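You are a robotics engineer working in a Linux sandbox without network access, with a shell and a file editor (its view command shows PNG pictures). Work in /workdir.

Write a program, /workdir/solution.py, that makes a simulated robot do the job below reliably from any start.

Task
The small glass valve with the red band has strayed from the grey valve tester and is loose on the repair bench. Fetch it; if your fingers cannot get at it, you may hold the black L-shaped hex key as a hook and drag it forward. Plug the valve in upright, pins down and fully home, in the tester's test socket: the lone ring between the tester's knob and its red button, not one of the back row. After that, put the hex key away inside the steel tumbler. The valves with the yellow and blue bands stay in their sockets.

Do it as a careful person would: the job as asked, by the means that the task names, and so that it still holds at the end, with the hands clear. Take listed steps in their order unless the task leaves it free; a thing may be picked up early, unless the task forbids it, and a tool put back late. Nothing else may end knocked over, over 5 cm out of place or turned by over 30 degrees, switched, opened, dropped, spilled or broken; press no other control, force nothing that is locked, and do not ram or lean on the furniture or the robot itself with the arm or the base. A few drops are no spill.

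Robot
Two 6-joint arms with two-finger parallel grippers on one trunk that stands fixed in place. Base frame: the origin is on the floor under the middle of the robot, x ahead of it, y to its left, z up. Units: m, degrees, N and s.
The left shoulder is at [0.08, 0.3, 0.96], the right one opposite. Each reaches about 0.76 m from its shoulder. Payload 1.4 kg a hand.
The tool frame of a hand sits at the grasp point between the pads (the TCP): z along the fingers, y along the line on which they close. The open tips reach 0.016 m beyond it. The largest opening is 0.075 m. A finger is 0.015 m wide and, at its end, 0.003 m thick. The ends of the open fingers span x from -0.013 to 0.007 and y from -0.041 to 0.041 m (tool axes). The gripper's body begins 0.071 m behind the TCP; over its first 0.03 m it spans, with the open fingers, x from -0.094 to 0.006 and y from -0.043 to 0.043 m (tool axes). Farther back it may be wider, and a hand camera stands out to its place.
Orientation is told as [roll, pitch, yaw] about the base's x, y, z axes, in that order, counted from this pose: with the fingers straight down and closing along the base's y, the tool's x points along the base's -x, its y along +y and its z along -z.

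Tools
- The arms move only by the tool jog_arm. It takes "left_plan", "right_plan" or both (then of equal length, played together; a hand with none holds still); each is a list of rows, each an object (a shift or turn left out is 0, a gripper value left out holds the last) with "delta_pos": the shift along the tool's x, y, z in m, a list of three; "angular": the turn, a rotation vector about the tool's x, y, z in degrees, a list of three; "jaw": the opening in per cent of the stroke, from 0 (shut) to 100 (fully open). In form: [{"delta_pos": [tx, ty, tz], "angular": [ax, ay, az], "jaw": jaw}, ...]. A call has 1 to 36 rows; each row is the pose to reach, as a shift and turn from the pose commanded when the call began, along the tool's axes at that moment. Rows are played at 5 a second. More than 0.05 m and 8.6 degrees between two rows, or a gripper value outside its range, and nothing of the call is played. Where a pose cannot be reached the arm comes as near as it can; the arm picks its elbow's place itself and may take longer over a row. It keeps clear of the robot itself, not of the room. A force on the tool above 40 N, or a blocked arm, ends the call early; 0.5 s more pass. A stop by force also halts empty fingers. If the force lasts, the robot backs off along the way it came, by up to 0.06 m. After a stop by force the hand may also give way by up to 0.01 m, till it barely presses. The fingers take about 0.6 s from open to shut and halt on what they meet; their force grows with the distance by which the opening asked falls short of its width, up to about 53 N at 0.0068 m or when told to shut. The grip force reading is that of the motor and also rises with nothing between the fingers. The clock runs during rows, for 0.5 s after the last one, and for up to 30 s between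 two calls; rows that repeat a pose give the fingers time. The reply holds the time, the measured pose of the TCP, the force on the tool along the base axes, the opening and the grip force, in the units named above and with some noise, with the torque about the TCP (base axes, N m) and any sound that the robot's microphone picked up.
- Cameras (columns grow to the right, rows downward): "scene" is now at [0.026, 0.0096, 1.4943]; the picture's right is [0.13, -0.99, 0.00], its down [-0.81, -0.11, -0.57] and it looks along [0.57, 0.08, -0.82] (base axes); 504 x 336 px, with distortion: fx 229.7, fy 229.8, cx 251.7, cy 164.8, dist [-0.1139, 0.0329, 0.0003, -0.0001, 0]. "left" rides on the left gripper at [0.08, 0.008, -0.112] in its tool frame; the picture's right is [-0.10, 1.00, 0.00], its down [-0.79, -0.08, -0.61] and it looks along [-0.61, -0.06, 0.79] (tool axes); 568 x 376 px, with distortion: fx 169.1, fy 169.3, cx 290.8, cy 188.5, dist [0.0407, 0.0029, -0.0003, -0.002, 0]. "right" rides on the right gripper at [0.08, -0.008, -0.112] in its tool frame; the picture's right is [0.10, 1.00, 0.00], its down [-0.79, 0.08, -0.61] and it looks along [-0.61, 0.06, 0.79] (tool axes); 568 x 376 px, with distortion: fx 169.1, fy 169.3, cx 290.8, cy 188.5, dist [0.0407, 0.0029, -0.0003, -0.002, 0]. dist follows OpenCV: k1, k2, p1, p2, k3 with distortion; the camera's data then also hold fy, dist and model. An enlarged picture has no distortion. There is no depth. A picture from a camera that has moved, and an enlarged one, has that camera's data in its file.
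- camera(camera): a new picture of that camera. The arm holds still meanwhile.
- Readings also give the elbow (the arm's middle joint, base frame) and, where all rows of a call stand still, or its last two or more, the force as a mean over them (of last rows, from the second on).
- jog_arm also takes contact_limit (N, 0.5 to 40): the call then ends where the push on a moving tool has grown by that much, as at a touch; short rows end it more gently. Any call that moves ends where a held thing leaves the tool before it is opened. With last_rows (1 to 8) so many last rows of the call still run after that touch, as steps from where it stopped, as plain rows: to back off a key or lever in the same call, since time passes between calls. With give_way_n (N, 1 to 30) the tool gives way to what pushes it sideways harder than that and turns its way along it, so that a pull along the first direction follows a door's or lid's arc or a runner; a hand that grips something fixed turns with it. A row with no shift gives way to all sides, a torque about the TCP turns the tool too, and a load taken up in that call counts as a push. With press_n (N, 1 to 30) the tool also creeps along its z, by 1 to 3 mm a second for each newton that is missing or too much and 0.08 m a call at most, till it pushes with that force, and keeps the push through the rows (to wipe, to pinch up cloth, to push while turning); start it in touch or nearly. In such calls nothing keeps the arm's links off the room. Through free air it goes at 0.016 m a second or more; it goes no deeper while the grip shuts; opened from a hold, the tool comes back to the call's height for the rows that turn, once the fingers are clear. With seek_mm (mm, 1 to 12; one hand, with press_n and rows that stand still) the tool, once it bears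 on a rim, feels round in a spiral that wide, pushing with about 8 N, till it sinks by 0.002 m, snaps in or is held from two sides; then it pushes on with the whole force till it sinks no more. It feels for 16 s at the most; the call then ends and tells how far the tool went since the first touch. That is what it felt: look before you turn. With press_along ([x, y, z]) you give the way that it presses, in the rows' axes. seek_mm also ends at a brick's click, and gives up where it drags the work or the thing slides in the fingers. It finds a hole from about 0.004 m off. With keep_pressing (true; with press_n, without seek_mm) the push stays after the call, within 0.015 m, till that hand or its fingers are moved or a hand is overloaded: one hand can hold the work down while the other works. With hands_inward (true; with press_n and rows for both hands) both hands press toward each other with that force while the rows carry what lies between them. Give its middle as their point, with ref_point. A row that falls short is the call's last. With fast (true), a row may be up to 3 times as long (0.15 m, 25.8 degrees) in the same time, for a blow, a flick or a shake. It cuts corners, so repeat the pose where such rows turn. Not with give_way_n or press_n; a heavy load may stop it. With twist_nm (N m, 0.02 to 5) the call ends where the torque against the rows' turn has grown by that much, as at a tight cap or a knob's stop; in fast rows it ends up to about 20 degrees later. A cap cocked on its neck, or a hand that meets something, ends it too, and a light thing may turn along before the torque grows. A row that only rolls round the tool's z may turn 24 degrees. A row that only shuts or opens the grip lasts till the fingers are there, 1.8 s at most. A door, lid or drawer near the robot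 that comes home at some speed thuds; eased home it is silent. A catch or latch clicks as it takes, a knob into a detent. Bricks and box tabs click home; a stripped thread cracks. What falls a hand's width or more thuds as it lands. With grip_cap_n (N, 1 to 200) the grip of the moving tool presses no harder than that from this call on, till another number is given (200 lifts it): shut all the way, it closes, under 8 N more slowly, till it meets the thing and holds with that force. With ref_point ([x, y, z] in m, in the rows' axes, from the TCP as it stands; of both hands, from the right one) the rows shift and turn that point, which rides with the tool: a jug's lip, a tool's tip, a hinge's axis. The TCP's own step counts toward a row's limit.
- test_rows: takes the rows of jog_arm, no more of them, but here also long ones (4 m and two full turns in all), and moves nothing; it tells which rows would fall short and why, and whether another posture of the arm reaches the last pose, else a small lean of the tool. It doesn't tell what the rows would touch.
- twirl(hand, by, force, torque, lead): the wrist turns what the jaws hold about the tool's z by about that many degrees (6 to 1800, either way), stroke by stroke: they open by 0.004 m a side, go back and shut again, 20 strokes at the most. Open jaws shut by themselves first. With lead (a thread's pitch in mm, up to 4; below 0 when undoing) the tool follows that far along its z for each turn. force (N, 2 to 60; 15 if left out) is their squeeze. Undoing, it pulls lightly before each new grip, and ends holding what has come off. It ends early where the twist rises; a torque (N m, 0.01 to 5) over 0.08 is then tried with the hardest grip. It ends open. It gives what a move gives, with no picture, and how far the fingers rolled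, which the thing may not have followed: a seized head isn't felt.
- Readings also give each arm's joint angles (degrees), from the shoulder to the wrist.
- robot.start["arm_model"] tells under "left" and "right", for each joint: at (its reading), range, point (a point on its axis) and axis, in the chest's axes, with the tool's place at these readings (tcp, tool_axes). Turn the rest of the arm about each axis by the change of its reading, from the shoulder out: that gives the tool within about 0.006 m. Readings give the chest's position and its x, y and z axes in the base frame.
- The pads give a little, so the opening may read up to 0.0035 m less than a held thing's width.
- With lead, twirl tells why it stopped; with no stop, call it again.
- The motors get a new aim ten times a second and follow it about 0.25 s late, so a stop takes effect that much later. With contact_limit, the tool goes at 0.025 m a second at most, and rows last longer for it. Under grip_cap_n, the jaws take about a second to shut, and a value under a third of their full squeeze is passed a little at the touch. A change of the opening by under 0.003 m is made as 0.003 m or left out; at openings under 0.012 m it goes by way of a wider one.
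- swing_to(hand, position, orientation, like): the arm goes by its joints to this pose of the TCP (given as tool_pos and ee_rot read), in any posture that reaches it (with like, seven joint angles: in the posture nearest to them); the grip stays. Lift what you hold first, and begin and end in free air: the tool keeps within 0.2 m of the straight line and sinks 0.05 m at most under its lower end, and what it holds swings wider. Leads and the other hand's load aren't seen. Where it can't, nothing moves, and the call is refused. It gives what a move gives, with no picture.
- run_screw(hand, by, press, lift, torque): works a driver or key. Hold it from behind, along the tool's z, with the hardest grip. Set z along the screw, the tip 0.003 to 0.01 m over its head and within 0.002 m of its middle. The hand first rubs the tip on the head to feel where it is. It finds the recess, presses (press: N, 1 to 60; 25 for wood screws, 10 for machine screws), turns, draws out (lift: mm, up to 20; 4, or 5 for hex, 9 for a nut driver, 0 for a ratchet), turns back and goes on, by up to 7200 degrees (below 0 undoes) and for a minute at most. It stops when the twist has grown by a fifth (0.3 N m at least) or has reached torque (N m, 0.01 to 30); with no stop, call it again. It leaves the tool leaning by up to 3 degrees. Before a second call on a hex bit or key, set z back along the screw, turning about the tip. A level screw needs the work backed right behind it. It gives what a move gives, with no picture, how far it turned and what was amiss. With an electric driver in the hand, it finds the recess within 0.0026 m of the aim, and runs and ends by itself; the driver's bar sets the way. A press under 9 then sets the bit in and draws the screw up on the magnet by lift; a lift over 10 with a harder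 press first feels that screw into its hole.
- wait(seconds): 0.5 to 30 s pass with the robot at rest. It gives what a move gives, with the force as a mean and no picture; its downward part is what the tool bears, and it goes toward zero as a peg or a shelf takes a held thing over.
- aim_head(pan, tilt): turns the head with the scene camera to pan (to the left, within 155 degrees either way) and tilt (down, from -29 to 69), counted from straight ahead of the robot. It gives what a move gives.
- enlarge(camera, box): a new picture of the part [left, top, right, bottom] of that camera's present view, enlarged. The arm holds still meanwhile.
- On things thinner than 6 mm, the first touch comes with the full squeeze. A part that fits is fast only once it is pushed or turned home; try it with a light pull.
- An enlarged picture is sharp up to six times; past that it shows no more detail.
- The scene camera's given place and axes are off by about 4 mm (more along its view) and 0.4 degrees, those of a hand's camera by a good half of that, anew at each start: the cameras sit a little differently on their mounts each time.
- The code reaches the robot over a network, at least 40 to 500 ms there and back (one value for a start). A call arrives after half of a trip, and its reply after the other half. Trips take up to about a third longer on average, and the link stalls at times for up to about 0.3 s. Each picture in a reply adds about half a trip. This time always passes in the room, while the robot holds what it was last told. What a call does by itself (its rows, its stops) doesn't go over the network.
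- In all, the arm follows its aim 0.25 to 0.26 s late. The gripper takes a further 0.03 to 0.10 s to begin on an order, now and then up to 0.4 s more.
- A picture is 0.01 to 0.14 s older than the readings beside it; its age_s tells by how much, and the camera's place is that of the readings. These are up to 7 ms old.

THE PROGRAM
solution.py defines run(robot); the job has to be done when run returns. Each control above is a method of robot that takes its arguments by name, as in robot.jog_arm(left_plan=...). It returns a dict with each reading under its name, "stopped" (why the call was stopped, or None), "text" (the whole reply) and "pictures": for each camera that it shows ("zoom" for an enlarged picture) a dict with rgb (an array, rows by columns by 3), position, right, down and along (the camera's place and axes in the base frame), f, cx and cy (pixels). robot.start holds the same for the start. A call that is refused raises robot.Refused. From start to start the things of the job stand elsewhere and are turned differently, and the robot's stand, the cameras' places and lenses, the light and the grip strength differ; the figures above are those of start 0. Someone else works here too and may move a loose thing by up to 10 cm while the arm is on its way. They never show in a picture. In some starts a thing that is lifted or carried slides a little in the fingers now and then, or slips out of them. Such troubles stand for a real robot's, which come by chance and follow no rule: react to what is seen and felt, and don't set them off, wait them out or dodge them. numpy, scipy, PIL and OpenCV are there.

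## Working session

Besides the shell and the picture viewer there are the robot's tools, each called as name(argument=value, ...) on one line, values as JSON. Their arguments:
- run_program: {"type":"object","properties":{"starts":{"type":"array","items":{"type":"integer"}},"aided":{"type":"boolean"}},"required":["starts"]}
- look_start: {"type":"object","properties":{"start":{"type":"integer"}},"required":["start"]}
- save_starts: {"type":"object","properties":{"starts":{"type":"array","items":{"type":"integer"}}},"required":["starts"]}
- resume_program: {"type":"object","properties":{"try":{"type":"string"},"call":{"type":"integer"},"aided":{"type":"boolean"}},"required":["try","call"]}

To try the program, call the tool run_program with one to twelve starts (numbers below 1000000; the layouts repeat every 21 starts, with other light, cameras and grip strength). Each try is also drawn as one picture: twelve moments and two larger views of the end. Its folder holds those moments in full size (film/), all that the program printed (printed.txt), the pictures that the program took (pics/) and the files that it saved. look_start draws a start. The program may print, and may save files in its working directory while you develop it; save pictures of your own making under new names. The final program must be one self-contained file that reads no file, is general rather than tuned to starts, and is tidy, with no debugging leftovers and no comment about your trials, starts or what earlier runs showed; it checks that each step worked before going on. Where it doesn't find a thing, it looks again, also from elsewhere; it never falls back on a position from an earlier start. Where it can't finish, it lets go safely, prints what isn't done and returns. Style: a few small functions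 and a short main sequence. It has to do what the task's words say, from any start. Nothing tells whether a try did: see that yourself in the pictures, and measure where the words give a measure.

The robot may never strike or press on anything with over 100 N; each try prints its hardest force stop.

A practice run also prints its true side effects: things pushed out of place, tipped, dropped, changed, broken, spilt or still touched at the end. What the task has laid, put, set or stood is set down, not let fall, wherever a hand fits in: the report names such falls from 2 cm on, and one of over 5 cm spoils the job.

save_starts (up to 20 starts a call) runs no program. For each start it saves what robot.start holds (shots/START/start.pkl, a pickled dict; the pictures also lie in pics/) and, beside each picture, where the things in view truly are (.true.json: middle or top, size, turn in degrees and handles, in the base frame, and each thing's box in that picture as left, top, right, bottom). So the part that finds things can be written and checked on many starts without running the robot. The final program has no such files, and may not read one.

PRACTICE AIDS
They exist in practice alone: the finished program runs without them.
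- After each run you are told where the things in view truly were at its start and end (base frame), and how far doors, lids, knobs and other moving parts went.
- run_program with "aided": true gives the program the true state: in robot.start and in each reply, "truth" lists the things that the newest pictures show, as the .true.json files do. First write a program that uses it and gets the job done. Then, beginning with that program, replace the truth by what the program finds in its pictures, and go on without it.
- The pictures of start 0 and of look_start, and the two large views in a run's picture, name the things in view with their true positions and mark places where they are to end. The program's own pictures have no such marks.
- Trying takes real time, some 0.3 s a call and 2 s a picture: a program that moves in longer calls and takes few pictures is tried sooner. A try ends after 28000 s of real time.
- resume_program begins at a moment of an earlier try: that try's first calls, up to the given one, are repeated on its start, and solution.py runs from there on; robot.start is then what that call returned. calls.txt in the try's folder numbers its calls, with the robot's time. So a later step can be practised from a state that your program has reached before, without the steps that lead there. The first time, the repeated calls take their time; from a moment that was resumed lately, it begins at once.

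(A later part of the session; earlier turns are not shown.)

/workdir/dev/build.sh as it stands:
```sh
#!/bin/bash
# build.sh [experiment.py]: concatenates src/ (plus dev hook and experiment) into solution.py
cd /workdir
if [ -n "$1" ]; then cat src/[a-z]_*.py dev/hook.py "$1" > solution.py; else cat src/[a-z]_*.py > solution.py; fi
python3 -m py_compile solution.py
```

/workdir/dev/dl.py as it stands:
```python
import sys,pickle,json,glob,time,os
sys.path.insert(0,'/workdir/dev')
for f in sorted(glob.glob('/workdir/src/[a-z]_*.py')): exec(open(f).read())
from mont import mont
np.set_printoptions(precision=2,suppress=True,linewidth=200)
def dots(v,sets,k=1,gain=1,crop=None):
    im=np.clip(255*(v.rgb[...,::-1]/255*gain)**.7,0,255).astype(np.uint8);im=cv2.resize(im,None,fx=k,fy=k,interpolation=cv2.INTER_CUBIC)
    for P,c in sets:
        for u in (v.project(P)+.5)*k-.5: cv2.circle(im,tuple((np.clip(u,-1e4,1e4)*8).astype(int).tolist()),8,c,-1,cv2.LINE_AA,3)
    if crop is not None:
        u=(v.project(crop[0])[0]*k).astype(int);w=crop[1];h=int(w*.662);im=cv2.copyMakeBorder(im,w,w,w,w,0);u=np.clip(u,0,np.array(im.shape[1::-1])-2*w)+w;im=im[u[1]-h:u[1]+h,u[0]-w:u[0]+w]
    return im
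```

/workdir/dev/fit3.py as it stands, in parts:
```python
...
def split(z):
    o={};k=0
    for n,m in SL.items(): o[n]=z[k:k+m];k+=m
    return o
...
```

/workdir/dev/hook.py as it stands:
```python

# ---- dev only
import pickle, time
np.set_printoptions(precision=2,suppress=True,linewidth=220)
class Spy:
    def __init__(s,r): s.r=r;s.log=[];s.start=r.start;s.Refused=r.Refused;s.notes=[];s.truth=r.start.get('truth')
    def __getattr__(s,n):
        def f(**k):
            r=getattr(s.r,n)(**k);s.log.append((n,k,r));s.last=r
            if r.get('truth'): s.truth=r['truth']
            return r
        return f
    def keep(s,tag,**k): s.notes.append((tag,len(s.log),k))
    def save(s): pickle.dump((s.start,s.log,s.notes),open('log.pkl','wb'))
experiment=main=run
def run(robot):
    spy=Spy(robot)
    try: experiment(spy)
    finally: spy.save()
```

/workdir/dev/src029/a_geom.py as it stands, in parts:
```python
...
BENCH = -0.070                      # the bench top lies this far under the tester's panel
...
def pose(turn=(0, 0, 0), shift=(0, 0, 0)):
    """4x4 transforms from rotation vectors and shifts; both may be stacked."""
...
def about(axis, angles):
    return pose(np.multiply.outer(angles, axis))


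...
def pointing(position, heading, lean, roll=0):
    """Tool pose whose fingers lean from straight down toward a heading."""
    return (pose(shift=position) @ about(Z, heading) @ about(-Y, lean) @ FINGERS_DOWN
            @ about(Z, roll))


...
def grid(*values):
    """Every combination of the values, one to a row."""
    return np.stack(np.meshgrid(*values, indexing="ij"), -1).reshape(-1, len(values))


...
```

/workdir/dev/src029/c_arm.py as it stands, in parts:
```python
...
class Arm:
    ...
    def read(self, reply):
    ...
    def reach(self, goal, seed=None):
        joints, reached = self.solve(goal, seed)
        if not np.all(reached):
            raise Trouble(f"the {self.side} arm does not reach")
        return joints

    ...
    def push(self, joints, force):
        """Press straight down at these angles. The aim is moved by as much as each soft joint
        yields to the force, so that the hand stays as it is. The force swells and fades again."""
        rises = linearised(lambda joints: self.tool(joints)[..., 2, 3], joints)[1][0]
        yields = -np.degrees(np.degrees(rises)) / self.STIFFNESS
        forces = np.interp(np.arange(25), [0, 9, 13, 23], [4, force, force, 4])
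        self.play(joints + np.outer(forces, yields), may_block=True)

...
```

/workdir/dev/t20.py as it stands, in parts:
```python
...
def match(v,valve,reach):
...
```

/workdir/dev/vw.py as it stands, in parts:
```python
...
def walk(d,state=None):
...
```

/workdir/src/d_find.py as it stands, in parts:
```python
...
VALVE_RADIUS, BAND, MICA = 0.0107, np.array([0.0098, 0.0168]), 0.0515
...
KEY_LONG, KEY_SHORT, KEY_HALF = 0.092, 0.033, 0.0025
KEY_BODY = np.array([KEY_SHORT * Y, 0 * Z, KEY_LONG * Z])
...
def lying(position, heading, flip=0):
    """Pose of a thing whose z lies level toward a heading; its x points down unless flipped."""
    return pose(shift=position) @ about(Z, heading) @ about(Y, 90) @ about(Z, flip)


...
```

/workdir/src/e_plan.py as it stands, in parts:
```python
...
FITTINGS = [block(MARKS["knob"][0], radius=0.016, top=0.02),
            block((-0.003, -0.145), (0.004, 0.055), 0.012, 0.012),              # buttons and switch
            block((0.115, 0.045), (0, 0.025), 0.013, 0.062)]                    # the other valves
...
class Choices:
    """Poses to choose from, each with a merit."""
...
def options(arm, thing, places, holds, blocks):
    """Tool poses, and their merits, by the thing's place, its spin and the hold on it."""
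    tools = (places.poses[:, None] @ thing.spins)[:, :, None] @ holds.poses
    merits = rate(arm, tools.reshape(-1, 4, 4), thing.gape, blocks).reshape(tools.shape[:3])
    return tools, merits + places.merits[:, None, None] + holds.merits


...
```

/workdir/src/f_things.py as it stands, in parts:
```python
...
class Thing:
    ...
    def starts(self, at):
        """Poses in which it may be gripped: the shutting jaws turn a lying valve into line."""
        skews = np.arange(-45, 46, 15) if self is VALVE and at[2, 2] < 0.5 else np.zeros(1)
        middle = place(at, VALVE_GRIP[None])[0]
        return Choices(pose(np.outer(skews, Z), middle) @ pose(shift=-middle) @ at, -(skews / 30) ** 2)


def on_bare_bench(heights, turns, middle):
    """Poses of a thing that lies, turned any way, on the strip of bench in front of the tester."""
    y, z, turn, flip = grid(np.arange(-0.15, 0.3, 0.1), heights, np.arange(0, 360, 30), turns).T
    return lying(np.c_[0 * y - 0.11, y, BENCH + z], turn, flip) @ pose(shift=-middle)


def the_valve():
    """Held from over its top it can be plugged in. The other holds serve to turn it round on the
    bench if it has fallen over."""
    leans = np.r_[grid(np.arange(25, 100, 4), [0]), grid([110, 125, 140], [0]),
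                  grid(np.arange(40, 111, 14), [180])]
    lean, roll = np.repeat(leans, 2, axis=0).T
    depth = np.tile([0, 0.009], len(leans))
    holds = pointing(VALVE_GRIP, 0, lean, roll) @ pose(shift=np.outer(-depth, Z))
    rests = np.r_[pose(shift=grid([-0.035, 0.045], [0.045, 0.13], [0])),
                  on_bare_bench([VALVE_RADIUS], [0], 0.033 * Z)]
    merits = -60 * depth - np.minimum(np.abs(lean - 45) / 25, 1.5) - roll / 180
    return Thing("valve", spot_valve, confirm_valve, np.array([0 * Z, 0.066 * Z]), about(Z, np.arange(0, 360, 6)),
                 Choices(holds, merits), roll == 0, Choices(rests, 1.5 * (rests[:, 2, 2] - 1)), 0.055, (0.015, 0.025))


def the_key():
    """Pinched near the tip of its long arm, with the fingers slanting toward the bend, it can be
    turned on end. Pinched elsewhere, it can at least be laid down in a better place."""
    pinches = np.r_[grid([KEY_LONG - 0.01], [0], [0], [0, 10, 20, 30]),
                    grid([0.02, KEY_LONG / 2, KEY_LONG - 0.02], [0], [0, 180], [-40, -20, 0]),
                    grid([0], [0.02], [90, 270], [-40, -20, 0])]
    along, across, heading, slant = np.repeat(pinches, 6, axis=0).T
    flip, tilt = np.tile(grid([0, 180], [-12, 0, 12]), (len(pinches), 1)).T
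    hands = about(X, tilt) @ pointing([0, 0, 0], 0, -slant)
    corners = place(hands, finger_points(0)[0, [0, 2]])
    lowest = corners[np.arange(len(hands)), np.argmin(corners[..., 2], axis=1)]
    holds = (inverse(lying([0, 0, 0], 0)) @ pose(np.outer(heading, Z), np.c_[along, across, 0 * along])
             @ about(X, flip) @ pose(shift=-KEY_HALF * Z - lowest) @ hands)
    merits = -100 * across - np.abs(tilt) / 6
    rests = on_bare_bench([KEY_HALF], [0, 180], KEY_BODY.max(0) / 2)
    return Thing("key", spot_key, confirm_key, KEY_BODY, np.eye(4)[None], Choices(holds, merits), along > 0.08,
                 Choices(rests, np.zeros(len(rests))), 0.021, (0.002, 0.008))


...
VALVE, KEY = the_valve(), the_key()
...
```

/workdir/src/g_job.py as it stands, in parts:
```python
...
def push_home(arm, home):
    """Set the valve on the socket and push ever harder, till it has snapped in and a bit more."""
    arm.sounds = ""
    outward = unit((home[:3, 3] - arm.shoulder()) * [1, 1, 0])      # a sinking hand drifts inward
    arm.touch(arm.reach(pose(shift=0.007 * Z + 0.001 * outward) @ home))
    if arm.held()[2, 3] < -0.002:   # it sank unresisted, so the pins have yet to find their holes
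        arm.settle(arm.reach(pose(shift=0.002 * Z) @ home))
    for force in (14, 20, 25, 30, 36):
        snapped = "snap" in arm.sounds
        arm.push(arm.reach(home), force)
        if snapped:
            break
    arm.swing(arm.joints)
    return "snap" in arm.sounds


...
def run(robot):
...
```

```bash
cd /workdir && for s in 0 8 4 13; do python3 dev/rp.py "030_start$s" 2>&1 | grep -v -E "^[0-9]+ (key|tum|body|cal) " | sed -n '1p;/drop at/,$p' | grep -v "moved" | cut -c1-130; done
```

```text
== 030_start0 110 calls
drop at 0.8
A try went wrong: the valve is not in the fingers.
50 band 0.75 [63.8 44.6 10.7] [ 1.  -0.3  0. ] [64 45 10] yaw-104 tilt90
50 plan valve left hold 43 [-126.5  221.4]
54 confirm valve [63.8 44.6 10.7]
60 grip 18.7 [63.6 44.1 10.7]
61 grip 18.6 [63.4 44.2 50.5]
65 touch [2.4 0.2 3.6] tips 10.6
71 band 0.75 [-94.9 251.4 -59.6] [ 0.5  0.9 -0. ] [-100  249  -57] yaw-47 tilt96
71 plan valve left hold 29 None
75 confirm valve [-94.9 251.4 -59.6]
82 grip 18.6 [-96.  251.3 -59.6]
83 grip 18.5 [-85.2 253.  -39. ]
86 grip 18.5 [-0.4  1.3 43.3]
90 measured [-4.2  4.7 41.9] [ 1.1 -1.2] exp [-0.4  1.3 43.3] [-5  4 36] yaw-45 tilt8
91 grip 18.5 [-0.6  0.6 43.9]
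95 measured [-1.8  1.4 43.6] [ 1.3 -0.9] exp [-0.6  0.6 43.9] [-1  0 39] yaw-46 tilt7
99 touch [0.4 0.4 3.9] tips 111.0
100 push 14 [ 0.9 -0.5  0.7]
101 !  snap
101 push 20 [ 0.9 -0.8 -2.9]
102 ! stopped in row 12 (left hand): the arm was blocked None
103 push 25 [-2.4  1.1  0.8]
110 measured [-0.3  0.3 28.9] [-0.9  0.6] exp [-0.  0. 28.] [ 0  0 29] yaw-45 tilt1
== 030_start8 65 calls
drop at 0.8
A try went wrong: the valve is not in the fingers.
48 band 0.78 [60.  18.5 10.9] [ 0.9 -0.3  0. ] [61 19 10] yaw70 tilt90
48 plan valve left hold 43 [-110.  217.]
52 confirm valve [60.  18.5 10.9]
A try went wrong: the left hand has no room there with the valve.
56 band 0.75 [60.  18.6 10.8] [ 0.9 -0.3  0. ] [61 19 10] yaw70 tilt90
A try went wrong: no hand gets at the valve.
59 band 0.81 [60.  18.8 10.8] [ 0.9 -0.3  0. ] [61 19 10] yaw70 tilt90
A try went wrong: no hand gets at the valve.
62 band 0.78 [60.  18.8 10.8] [ 0.9 -0.3  0. ] [61 19 10] yaw70 tilt90
A try went wrong: no hand gets at the valve.
65 band 0.81 [59.9 18.7 10.8] [ 0.9 -0.3  0. ] [61 19 10] yaw70 tilt90
A try went wrong: no hand gets at the valve.
Not done: plugging the valve in and putting the key away, as every try went wrong.
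== 030_start4 178 calls
drop at 0.85
A try went wrong: the valve is not in the fingers.
54 band 0.75 [42.3 27.  10.6] [ 1.  -0.1  0. ] [42 27 10] yaw-53 tilt90
54 plan valve left hold 41 [-110.  217.]
58 confirm valve [42.3 27.  10.6]
63 grip 18.3 [42.3 27.4 10.6]
64 grip 18.3 [45.  27.2 47.2]
68 touch [1.6 0.6 5.4] tips 12.7
80 band 0.69 [-122.   248.5  -58.9] [0.1 1.  0. ] [-121  248  -60] yaw40 tilt90
80 plan valve left hold 29 None
84 confirm valve [-122.   248.5  -58.9]
89 grip 18.7 [-122.3  248.6  -58.9]
90 grip 18.3 [-115.1  254.8  -33. ]
93 grip 18.3 [-1.3  1.1 44.4]
97 measured [ 5.1 -0.  38.9] [2.4 3.5] exp [-1.3  1.1 44.4] [-1  0 43] yaw-79 tilt14
99 grip 18.3 [-1.7  1.1 44.3]
103 measured [ 3.2 -6.1 49.6] [-2.8 -4.4] exp [-1.7  1.1 44.3] [-8  0 49] yaw-79 tilt16
105 grip 18.3 [-1.3  1.  43.7]
A try went wrong: the valve is not seen at the socket.
109 grip 18.3 [-1.3  1.  43.7]
113 touch [1.4 1.1 0.8] tips 107.4
119 band 0.78 [14.7 54.1 10.5] [-1.   0.1 -0. ] [16 54 10] yaw-54 tilt90
119 plan valve left hold 47 [-35. 130.]
123 confirm valve [14.7 54.1 10.5]
130 grip 19.1 [15.2 50.9 11.7]
131 grip 18.3 [12.2 52.1 30. ]
136 touch [ 0.9 -0.6  3.4] tips 103.2
142 band 0.66 [-32.5 124.1  33. ] [0. 0. 1.] [-33 124  33] yaw53 tilt0
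142 plan valve left hold 0 None
146 confirm valve [-32.5 124.1  33. ]
151 grip 19.9 [-32.4 124.2  33. ]
152 grip 19.9 [-30.4 124.9  64.8]
155 grip 19.9 [-2.3  0.4 45.4]
159 measured [-5.2 -1.7 46.2] [0.3 0.2] exp [-2.3  0.4 45.4] [-5 -2 45] yaw70 tilt1
160 grip 19.9 [-2.1  0.8 45.9]
164 measured [-1.4  1.1 45.4] [0.5 0.2] exp [-2.1  0.8 45.9] [-1  1 45] yaw71 tilt1
168 touch [-0.8  0.3 -0.1] tips 102.5
169 push 14 [-0.3  0.  -1.4]
170 !  snap
170 push 20 [-0.4 -0.7 -5.5]
171 push 25 [-0.5 -0.8 -5.6]
178 measured [ 0.2  0.3 28.6] [-0.   0.9] exp [-0.  0. 28.] [ 0  0 28] yaw71 tilt0
== 030_start13 108 calls
drop at 0.7
A try went wrong: the valve is not in the fingers.
49 band 0.72 [45.3 93.7 10.9] [ 0.7  0.7 -0. ] [46 94 10] yaw-46 tilt90
49 plan valve left hold 43 [-126.5  221.4]
54 confirm valve [45.3 93.7 10.9]
59 grip 18.7 [42.7 99.8 10.9]
60 grip 18.7 [42.6 99.6 51.5]
64 touch [-0.5  0.4 -0.9] tips 9.9
71 band 0.78 [-105.6  256.9  -59.2] [ 0.5  0.8 -0. ] [-106  257  -60] yaw-30 tilt90
71 plan valve left hold 29 None
75 confirm valve [-105.6  256.9  -59.2]
80 grip 18.7 [-101.9  255.4  -59.2]
81 grip 18.7 [-95.4 255.5 -27. ]
84 grip 18.5 [-1.4 -0.2 44. ]
88 measured [-1.6  2.3 43.9] [ 0.3 -0.4] exp [-1.4 -0.2 44. ] [-2  3 44] yaw-97 tilt0
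89 grip 18.5 [-1.9  0.8 42.7]
93 measured [-2.4  1.1 42.3] [ 0.5 -0.3] exp [-1.9  0.8 42.7] [-2  2 42] yaw-97 tilt1
97 touch [-0.5 -0.5 -0.2] tips 108.2
98 push 14 [-0.3 -0.6 -3. ]
99 !  snap
99 push 20 [-0.4 -0.6 -7.7]
100 ! stopped in row 12 (left hand): the arm was blocked None
101 push 25 [-2.9  0.3 -4.6]
108 measured [-0.6  1.5 28.3] [-2.1  2.7] exp [ 0. -0. 28.] [-2  1 29] yaw-98 tilt5
```

```bash
cd /workdir && cat > /tmp/t.py <<'E'
exec(open('/workdir/dev/vw.py').read())
for i,tag,v,tr,a in walk('030_start8'):
    if a: A=a
print(A.errors[:6])
at=lying([.06,.0186,VALVE_RADIUS],-19)@pose(shift=-.033*Z)
blocks=FITTINGS
for name,pl in(('take',VALVE.starts(at)),('rest',VALVE.rests)):
    m=options(A,VALVE,pl,VALVE.holds,blocks)[1].max((0,1));print(name,m[38:].round(1))
for lean in (120,125,130,135,140,145,150):
  for z in(.043,.033):
    h=pointing(z*Z,0,lean)@pose(shift=np.outer([0,-.005,-.009],Z))
    print(lean,z,[options(A,VALVE,pl,Choices(h,np.zeros(3)),blocks)[1].max((0,1)).round(1) for pl in(VALVE.starts(at),VALVE.rests)])
E
python3 /tmp/t.py
```

```text
[ 0.18  1.   -0.95 -4.62  1.6  -1.3 ]
take [-inf -inf -inf -inf -inf -inf -inf -inf -inf -inf -inf -inf -inf -inf -inf -inf -inf -inf]
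rest [-5.9 -4.7 -6.7 -4.7 -8.3 -5.1 -5.3 -4.8 -4.1 -4.4 -6.3 -5.  -inf -6.2 -inf -7.4 -inf -8.6]
120 0.043 [array([-inf, -inf, -inf]), array([-4.8, -3. , -2.6])]
120 0.033 [array([-inf, -inf, -inf]), array([-4.8, -3. , -2.6])]
125 0.043 [array([-inf, -inf, -inf]), array([-5.2, -3.2, -2.6])]
125 0.033 [array([-inf, -inf, -inf]), array([-5.2, -3.2, -2.6])]
130 0.043 [array([-inf, -inf, -inf]), array([-5.7, -3.4, -2.7])]
130 0.033 [array([-inf, -inf, -inf]), array([-5.7, -3.4, -2.8])]
135 0.043 [array([-inf, -inf, -inf]), array([-6.2, -3.6, -2.9])]
135 0.033 [array([-inf, -inf, -inf]), array([-6.2, -3.6, -2.9])]
140 0.043 [array([-inf, -inf, -inf]), array([-6.8, -3.9, -3.1])]
140 0.033 [array([ -inf, -39.9,  -6.9]), array([-6.8, -3.9, -3.1])]
145 0.043 [array([-22.5,  -6. ,  -3.7]), array([-inf, -inf, -inf])]
145 0.033 [array([-7.2, -3.9, -2.9]), array([-inf, -inf, -inf])]
150 0.043 [array([-inf, -6.2, -3.1]), array([-inf, -inf, -inf])]
150 0.033 [array([-7.2, -3.9, -2.8]), array([-inf, -inf, -inf])]
```

```bash
cd /workdir && cat > dev/t28.py <<'E'
# push summary per run: t28.py RUNGLOB...
import sys,subprocess,re,glob,os
from concurrent.futures import ThreadPoolExecutor
def one(d):
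    c=d+'/rp.txt'
    if not os.path.exists(c): open(c,'w').write(subprocess.run(['python3','/workdir/dev/rp.py',d.split('/')[-1]],capture_output=True,text=True).stdout)
    L=open(c).read().splitlines();o=[]
    for l in L:
        if ' push ' in l: m=re.match(r'\d+ push (\d+) \[(.*)\]',l);o.append('%s:%s'%(m[1],m[2].split()[-1]))
        elif 'snap' in l: o.append('*')
        elif 'blocked' in l: o.append('BLK')
        elif ' measured ' in l: o.append('m');last=l.split('] [')[-1]
        elif 'plan valve' in l: o.append('h'+l.split()[5])
    return d.split('/')[-1],' '.join(o),'| ['+last if 'm' in o else ''
for r in ThreadPoolExecutor(2).map(one,sorted(sum((glob.glob('/workdir/runs/'+g) for g in sys.argv[1:]),[]))): print(*r)
E
timeout 570 python3 dev/t28.py '026_*' '027_*' '028_*'
```

```text
026_start0 h12 m m 12:-3.3 18:-3.8 * 24:-7.5 m | [ 0  0 28] yaw-24 tilt0
026_start3 h12 m m 12:-3. * 18:-7.2 24:-7.4 m | [ 0  0 28] yaw-24 tilt0
026_start5 h10 m m 12:-2.4 * 18:-6.6 24:-6.8 m | [ 0  0 28] yaw-24 tilt0
026_start6 h10 m 12:-2.4 * 18:-6.8 24:-7. m m | [Trying again, as the left arm stopped: stopped in row 4 (left hand): the held thing left the tool; the commanded pose is now the measured one.
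026_start7 h12 m 12:-3.1 * 18:-7.7 24:-7.6 m | [ 0  0 28] yaw-24 tilt0
026_start9 h10 m m 12:-2.2 * 18:-7.1 24:-7. m | [ 0  0 28] yaw-24 tilt0
027_start12 h12 m * 14:-6.1 m | [ 1  0 28] yaw-27 tilt2
027_start29 h10 h14 m 14:-2.2 * 20:-6.6 25:-6.5 m | [ 0  0 28] yaw-24 tilt1
027_start31 h12 m m * 14:-7.2 m | [-1  0 28] yaw-19 tilt1
027_start34 h15 m m 14:-3.3 * 20:-7. BLK 25:-5.4 m | [ 0  0 28] yaw-23 tilt0
027_start36 h12 m m 14:-3.3 * 20:-7.2 25:-7.5 m | [ 0  0 28] yaw-24 tilt0
027_start37 h15 h16 m m * 14:-6.8 20:-6.7 m | [ 0  0 28] yaw-14 tilt1
027_start40 h17 h10 m * 14:-5.8 20:-5.9 m | [ 1  0 28] yaw-41 tilt1
027_start44 h10 m 14:-2.5 * 20:-6.2 25:-6.3 m | [ 0  0 28] yaw7 tilt0
028_start22 h10 h10 m 14:-2.6 * 20:-7.1 25:-7.2 m | [ 0  0 28] yaw-31 tilt0
028_start31 h13 h10 m m h22 m m * 14:-7.4 m | [ 0  0 28] yaw-30 tilt1
028_start34 h15 h15 m 14:-2.7 * 20:-6.7 BLK 25:-4.7 m | [ 0  0 28] yaw-23 tilt0
028_start35 h10 h10 m * 14:-6.6 20:-6.6 m | [ 0  0 28] yaw-25 tilt0
028_start38 h13 h13 m m 14:-2.3 * 20:-6.3 BLK 25:-5.4 m | [ 0  0 28] yaw-24 tilt1
028_start39 h10 h10 m 14:-2.4 * 20:-6.9 25:-6.8 m | [ 0  0 28] yaw-31 tilt0
```

```bash
cd /workdir && python3 - <<'E'
p='/workdir/src/g_job.py';s=open(p).read()
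s=s.replace('''        snapped = "snap" in arm.sounds
        arm.push(arm.reach(home), force)
        if snapped:
            break
''','''        arm.push(arm.reach(home), force)
        if "snap" in arm.sounds:
            arm.push(arm.reach(home), force)
            break
''').replace("till it has snapped in and a bit more.","till it has snapped in; then once more.")
open(p,'w').write(s)
p='/workdir/src/f_things.py';s=open(p).read()
old=s[s.index('def on_bare_bench'):s.index('def the_valve')]
s=s.replace(old,'''def on_bare_bench(height, flips):
    """Poses of a thing that lies, turned any way, on the strip of bench in front of the tester."""
    y, turn, flip = grid(np.arange(-0.15, 0.3, 0.1), np.arange(0, 360, 30), flips).T
    return lying(np.outer(y, Y) + [-0.11, 0, BENCH + height], turn, flip)


''')
s=s.replace("on_bare_bench([VALVE_RADIUS], [0], 0.033 * Z)]","on_bare_bench(0.015, [0]) @ about(Y, -10) @ pose(shift=-0.033 * Z)]")
s=s.replace("on_bare_bench([KEY_HALF], [0, 180], KEY_BODY.max(0) / 2)","on_bare_bench(KEY_HALF, [0, 180]) @ pose(shift=-KEY_BODY.max(0) / 2)")
s=s.replace("grid([110, 125, 140], [0])","grid([110, 125, 138, 150], [0])")
open(p,'w').write(s)
E
sed -i "s/^for lean in.*/print(VALVE.rests.poses[5].round(3));sys.exit()\nfor lean in ():/" /tmp/t.py; python3 /tmp/t.py; (python3 dev/t26.py 10 2 0 | grep " P " > /tmp/a.txt &  python3 dev/t26.py 10 3 11 | grep " P "> /tmp/b.txt; wait); cat /tmp/a.txt /tmp/b.txt; python3 dev/t7.py 0 4 11 19 20 | grep -v -E "key|lookouts" | cut -c1-170
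```

```text
[ 0.18  1.   -0.95 -4.62  1.6  -1.3 ]
take [-inf -inf -inf -inf -inf -inf -inf -5.2 -inf -inf -inf -inf -inf -inf -inf -inf -inf -inf -inf -inf]
rest [ -4.1  -4.1  -4.2  -4.1  -inf  -inf  -inf  -inf  -3.8  -3.8  -3.8  -3.9  -4.8  -4.8  -6.7  -5.8  -9.2  -6.7 -19.5  -7. ]
[[ 0.15 -0.5   0.85 -0.14]
 [ 0.09  0.87  0.49 -0.17]
 [-0.98  0.    0.17 -0.06]
 [ 0.    0.    0.    1.  ]]
0 [ 4. 56.] 216 P l L40 r-1 skew0 m-9.0/-2.1 ->[-35. 130.] z1 | l L45 r1 skew0 m-1.0/-1.1 6s
0 [ 32. 136.] 152 P l L40 r-1 skew0 m-4.6/-2.1 ->[-35. 130.] z1 | l L45 r1 skew0 m-1.0/-1.1 6s
0 [ 31. 100.] 115 P FAIL 6s
0 [ 25. 132.] 158 P l L40 r-1 skew45 m-7.3/-2.1 ->[-35. 130.] z1 | l L45 r1 skew0 m-1.0/-1.1 6s
0 [ 18. 128.] 14 P l L125 r1 skew0 m-4.2/-0.9 ->[-142.  250.] z0 | l L81 r1 skew0 m-2.9/-0.9 6s
0 [ 7. 39.] 300 P l L125 r1 skew15 m-5.1/-0.9 ->[-142.  250.] z0 | l L81 r1 skew0 m-2.9/-0.9 6s
0 [-26.   8.] 161 P l L40 r-1 skew0 m-1.6/-2.1 ->[-35. 130.] z1 | l L45 r1 skew0 m-1.0/-1.1 6s
0 [-13. -19.] 109 P l L40 r-1 skew15 m-2.3/-2.1 ->[-35. 130.] z1 | l L45 r1 skew0 m-1.0/-1.1 6s
11 [46. 17.] 321 P FAIL 6s
11 [67. 79.] 79 P FAIL 6s
11 [-36.  49.] 332 P r L125 r1 skew0 m-3.2/-1.3 ->[-126.  222.] z0 | l L77 r1 skew0 m-1.6/-0.9 7s
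11 [-20. 143.] 19 P l L85 r1 skew10 m-12.4/-1.5 6s
11 [ -2. -19.] 347 P r L125 r1 skew15 m-2.0/-1.3 ->[-126.  222.] z0 | l L77 r1 skew0 m-1.6/-0.9 6s
11 [ 91. 133.] 241 P FAIL 6s
11 [56. 99.] 45 P FAIL 6s
11 [ 58. 131.] 7 P FAIL 6s
   valve left rest None pick 45 -2.3 [-2. 61. 49. 26. 89. -1.] put 45 -1.1 z-5 [23. 50. 53. 32. 89. -1.] 0.4s
   valve left rest None pick 45 -1.7 [-67.  35.  96.   5.  92.   2.] put 45 -0.7 z-5 [-36.   7. 118.  10.  92.   2.] 0.6s
   valve left rest [-0.04  0.04] pick 53 -1.7 [15. 58. 57. 12. 88. -2.] put 53 -1.6 z0 [37. 55. 47. 25. 91.  0.] 6.4s
   valve right rest None pick 45 -0.9 [20. 38. 74. 24. 83. -7.] put 45 -0.8 z-5 [15. 43. 67. 26. 88. -2.] 0.6s
   valve left rest [-0.04  0.04] pick 53 -1.7 [15. 59. 57. 12. 88. -2.] put 53 -1.6 z0 [37. 55. 47. 25. 91.  0.] 5.8s
   valve right rest None pick 45 -0.9 [20. 38. 74. 24. 83. -7.] put 45 -0.8 z-5 [15. 43. 67. 25. 88. -2.] 0.6s
   valve left rest None pick 45 -2.3 [-2. 61. 49. 26. 89. -1.] put 45 -1.1 z-5 [23. 51. 53. 32. 89. -1.] 0.4s
```

```bash
cd /workdir; awk 'length>100{n++} length>110{m++} END{print n,m}' solution.py; python3 -m pyflakes solution.py 2>&1 | head; python3 -c "import black" ; cat dev/mont.py | head -20
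```

```text
42 12
python3.13: No module named pyflakes
import cv2,glob,numpy as np,sys
def mont(fs,out='/workdir/dev/v.png',cols=2,w=852):
    ims=[]
    for f in fs:
        im=cv2.imread(f) if isinstance(f,str) else f
        im=cv2.resize(im,(w,int(w*0.662)),interpolation=cv2.INTER_CUBIC if w>im.shape[1] else cv2.INTER_AREA)
        if isinstance(f,str): cv2.putText(im,f.split('/')[-1][:-4],(5,20),0,0.6,(0,255,255),1)
        ims.append(im)
    while len(ims)%cols: ims.append(ims[0]*0)
    cv2.imwrite(out,np.vstack([np.hstack(ims[k:k+cols]) for k in range(0,len(ims),cols)]))
if __name__=='__main__':
    d=sys.argv[1]; fs=[]
    for a in sys.argv[4:]: fs+=sorted(glob.glob(f'/workdir/runs/{d}*/pics/{int(a):03d}_*.png'))
    mont(fs,cols=int(sys.argv[2]),w=int(sys.argv[3]))
Traceback (most recent call last):
  File "<string>", line 1, in <module>
    import black
ModuleNotFoundError: No module named 'black'
```

```bash
cd /workdir && cp solution.py dev/pre_tidy.py && dev/build.sh && awk 'length>100{print FILENAME":"FNR": "$0}' src/*.py | cut -c5-
```

```text
a_geom.py:108:     worst = max(np.abs((measured - expected) / noise).max(), np.abs(off / np.sqrt(np.diag(spread))).max())
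b_view.py:57:         return map_coordinates(image, pixels.T[::-1], order=1, cval=np.nan).reshape(points.shape[:-1])
b_view.py:79:         reply = self.robot.enlarge(camera=self.name, box=np.r_[middle - half, middle + half].tolist())
b_view.py:165:         if not view.shows(pixel) or unit(at[:3, 3] - middle)[2] < 0.3:      # too flat a view misleads
c_arm.py:25:         links = np.eye(4) + np.sin(angles) * self.twists + (1 - np.cos(angles)) * (self.twists @ self.twists)
c_arm.py:35:         joints = np.zeros(goals.shape[:-2] + (6,)) + ([0, 40, 80, 30, 90, 0] if seed is None else seed)
c_arm.py:97:         return self.base @ pose(errors[..., 6:9], shoulder + errors[..., 9:12]) @ pose(shift=-shoulder)
c_arm.py:125:         """Refine the estimate by the tester's marks in a fresh view; returns the view, corrected."""
c_arm.py:142:         steps = gap(np.eye(4), inverse(self.chain.forward(self.commanded)) @ self.chain.forward(np.array(path)))
c_arm.py:157:                                       orientation=angles.tolist(), like=np.insert(joints, 2, 0).tolist()))
d_find.py:49:     slope = slopes(red / sample(red, pixels + search * scale * circle(8)[:, None, :2]).max(initial=5))
d_find.py:52:     across = (sample(slope, pixels[:, None] + steps[:, None] * normals[:, None]) * normals[:, None]).sum(-1)
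d_find.py:56:     return points[good], normals[good], ((pixels * normals).sum(-1) + steps[best])[good], tangents[good, 2] ** 2
d_find.py:71:                                for view, scale, (points, normals, _, sides) in zip(views, scales, edges)], -1)
d_find.py:86:     shift, share = match_outline(slopes(view.brightness(), 1.2), *outline, 0.003 * view.scale(0 * Z))
d_find.py:94:     logs = np.log(cv2.GaussianBlur(view.rgb, (0, 0), max(0.5, 0.0004 * view.scale(valves[0, :3, 3]))) + 4)
d_find.py:99:     arc, spokes = about(Z, np.linspace(-60, 60, 9))[:, :3, 0], about(X, np.linspace(-100, 100, 9))[:, :3, 2]
d_find.py:104:     beside, core = (view.at(warmth, place(facing, grid([0], [-half, half], [-0.021, -0.017, -0.013])))
d_find.py:121:                 for valve in valves[np.argsort(-body_score(view, valves))[:3]]), key=lambda found: found[1])
d_find.py:130:         off_button = size(pixel - view.project(MARKS["button"][0] + 0.004 * Z)[0]) / view.scale(spot)
d_find.py:131:         if in_work_area(spot) and area > 8 and 4e-5 < area / view.scale(spot) ** 2 < 8e-4 and off_button > 0.015:
d_find.py:146:     found = np.stack([sample(slopes(np.log(view.rgb[..., colour] + 10), 0.0004 * scale), pixels + shifts[:, None])
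d_find.py:159:     starts += [(lying(flat, heading), [15, 1, 0.01, 0.001, 0.003, 0.003]) for heading in range(0, 180, 30)]
d_find.py:160:     valve, share = max((trace_band([view], start @ pose(shift=-BAND.mean() * Z), doubt) for start, doubt in starts),
d_find.py:206:     parts = np.ma.masked_invalid(np.clip(np.c_[stretches, ends - middle[:, [8, 11, 0, 9]]], -0.2, 0.6))
d_find.py:224:     light, cells = cv2.GaussianBlur(view.brightness(), (0, 0), 0.7), bench_cells(BENCH + KEY_HALF, 0.003)
d_find.py:252:         return key_score(view, light, keys, hidden=2) - 10 * size(place(keys - key, KEY_BODY)).mean(-1)
e_plan.py:59:     room = np.minimum(hand_clearance(arm, tools[left], opening, FLOORS + blocks), clearance(tips[left], blocks))
e_plan.py:104:         return np.array([options(arm, thing, places, thing.holds, blocks)[1].max(1) for arm in arms])
e_plan.py:112:         totals = np.concatenate([totals, takes + rests + (rests + puts).max((0, 2))[:, None] - 3], 1)
e_plan.py:123:     starts, ends = (end - lift[:, None] * SHOULDER_DOWN for end, lift in zip((arm.commanded, goal), lifts.T))
e_plan.py:135:     x, y, z, turn, lean, roll = grid([-0.2, -0.12, -0.04, 0.04], np.arange(-0.3, 0.5, 0.09), [0.14, 0.19],
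e_plan.py:147:     return (np.abs(across) < 1.4) & (-0.95 < down) & (down < np.abs(across) / 3 - 0.15) & (size(local) < 0.45)
f_things.py:22:         return Choices(pose(np.outer(skews, Z), middle) @ pose(shift=-middle) @ at, -(skews / 30) ** 2)
f_things.py:42:     return Thing("valve", spot_valve, confirm_valve, np.array([0 * Z, 0.066 * Z]), about(Z, np.arange(0, 360, 6)),
f_things.py:43:                  Choices(holds, merits), roll == 0, Choices(rests, 1.5 * (rests[:, 2, 2] - 1)), 0.055, (0.015, 0.025))
f_things.py:57:     holds = (inverse(lying([0, 0, 0], 0)) @ pose(np.outer(heading, Z), np.c_[along, across, 0 * along])
f_things.py:61:     return Thing("key", spot_key, confirm_key, KEY_BODY, np.eye(4)[None], Choices(holds, merits), along > 0.08,
g_job.py:58:         tumbler = block(self.tumbler[:2, 3], radius=TUMBLER_RADIUS, top=TUMBLER_RIM, hollow=TUMBLER_BORE)
g_job.py:139:         travel(arm, arm.reach(best_tool(arm, thing, thing.starts(at), hold, work.blocks())) - 5 * SHOULDER_DOWN)
```

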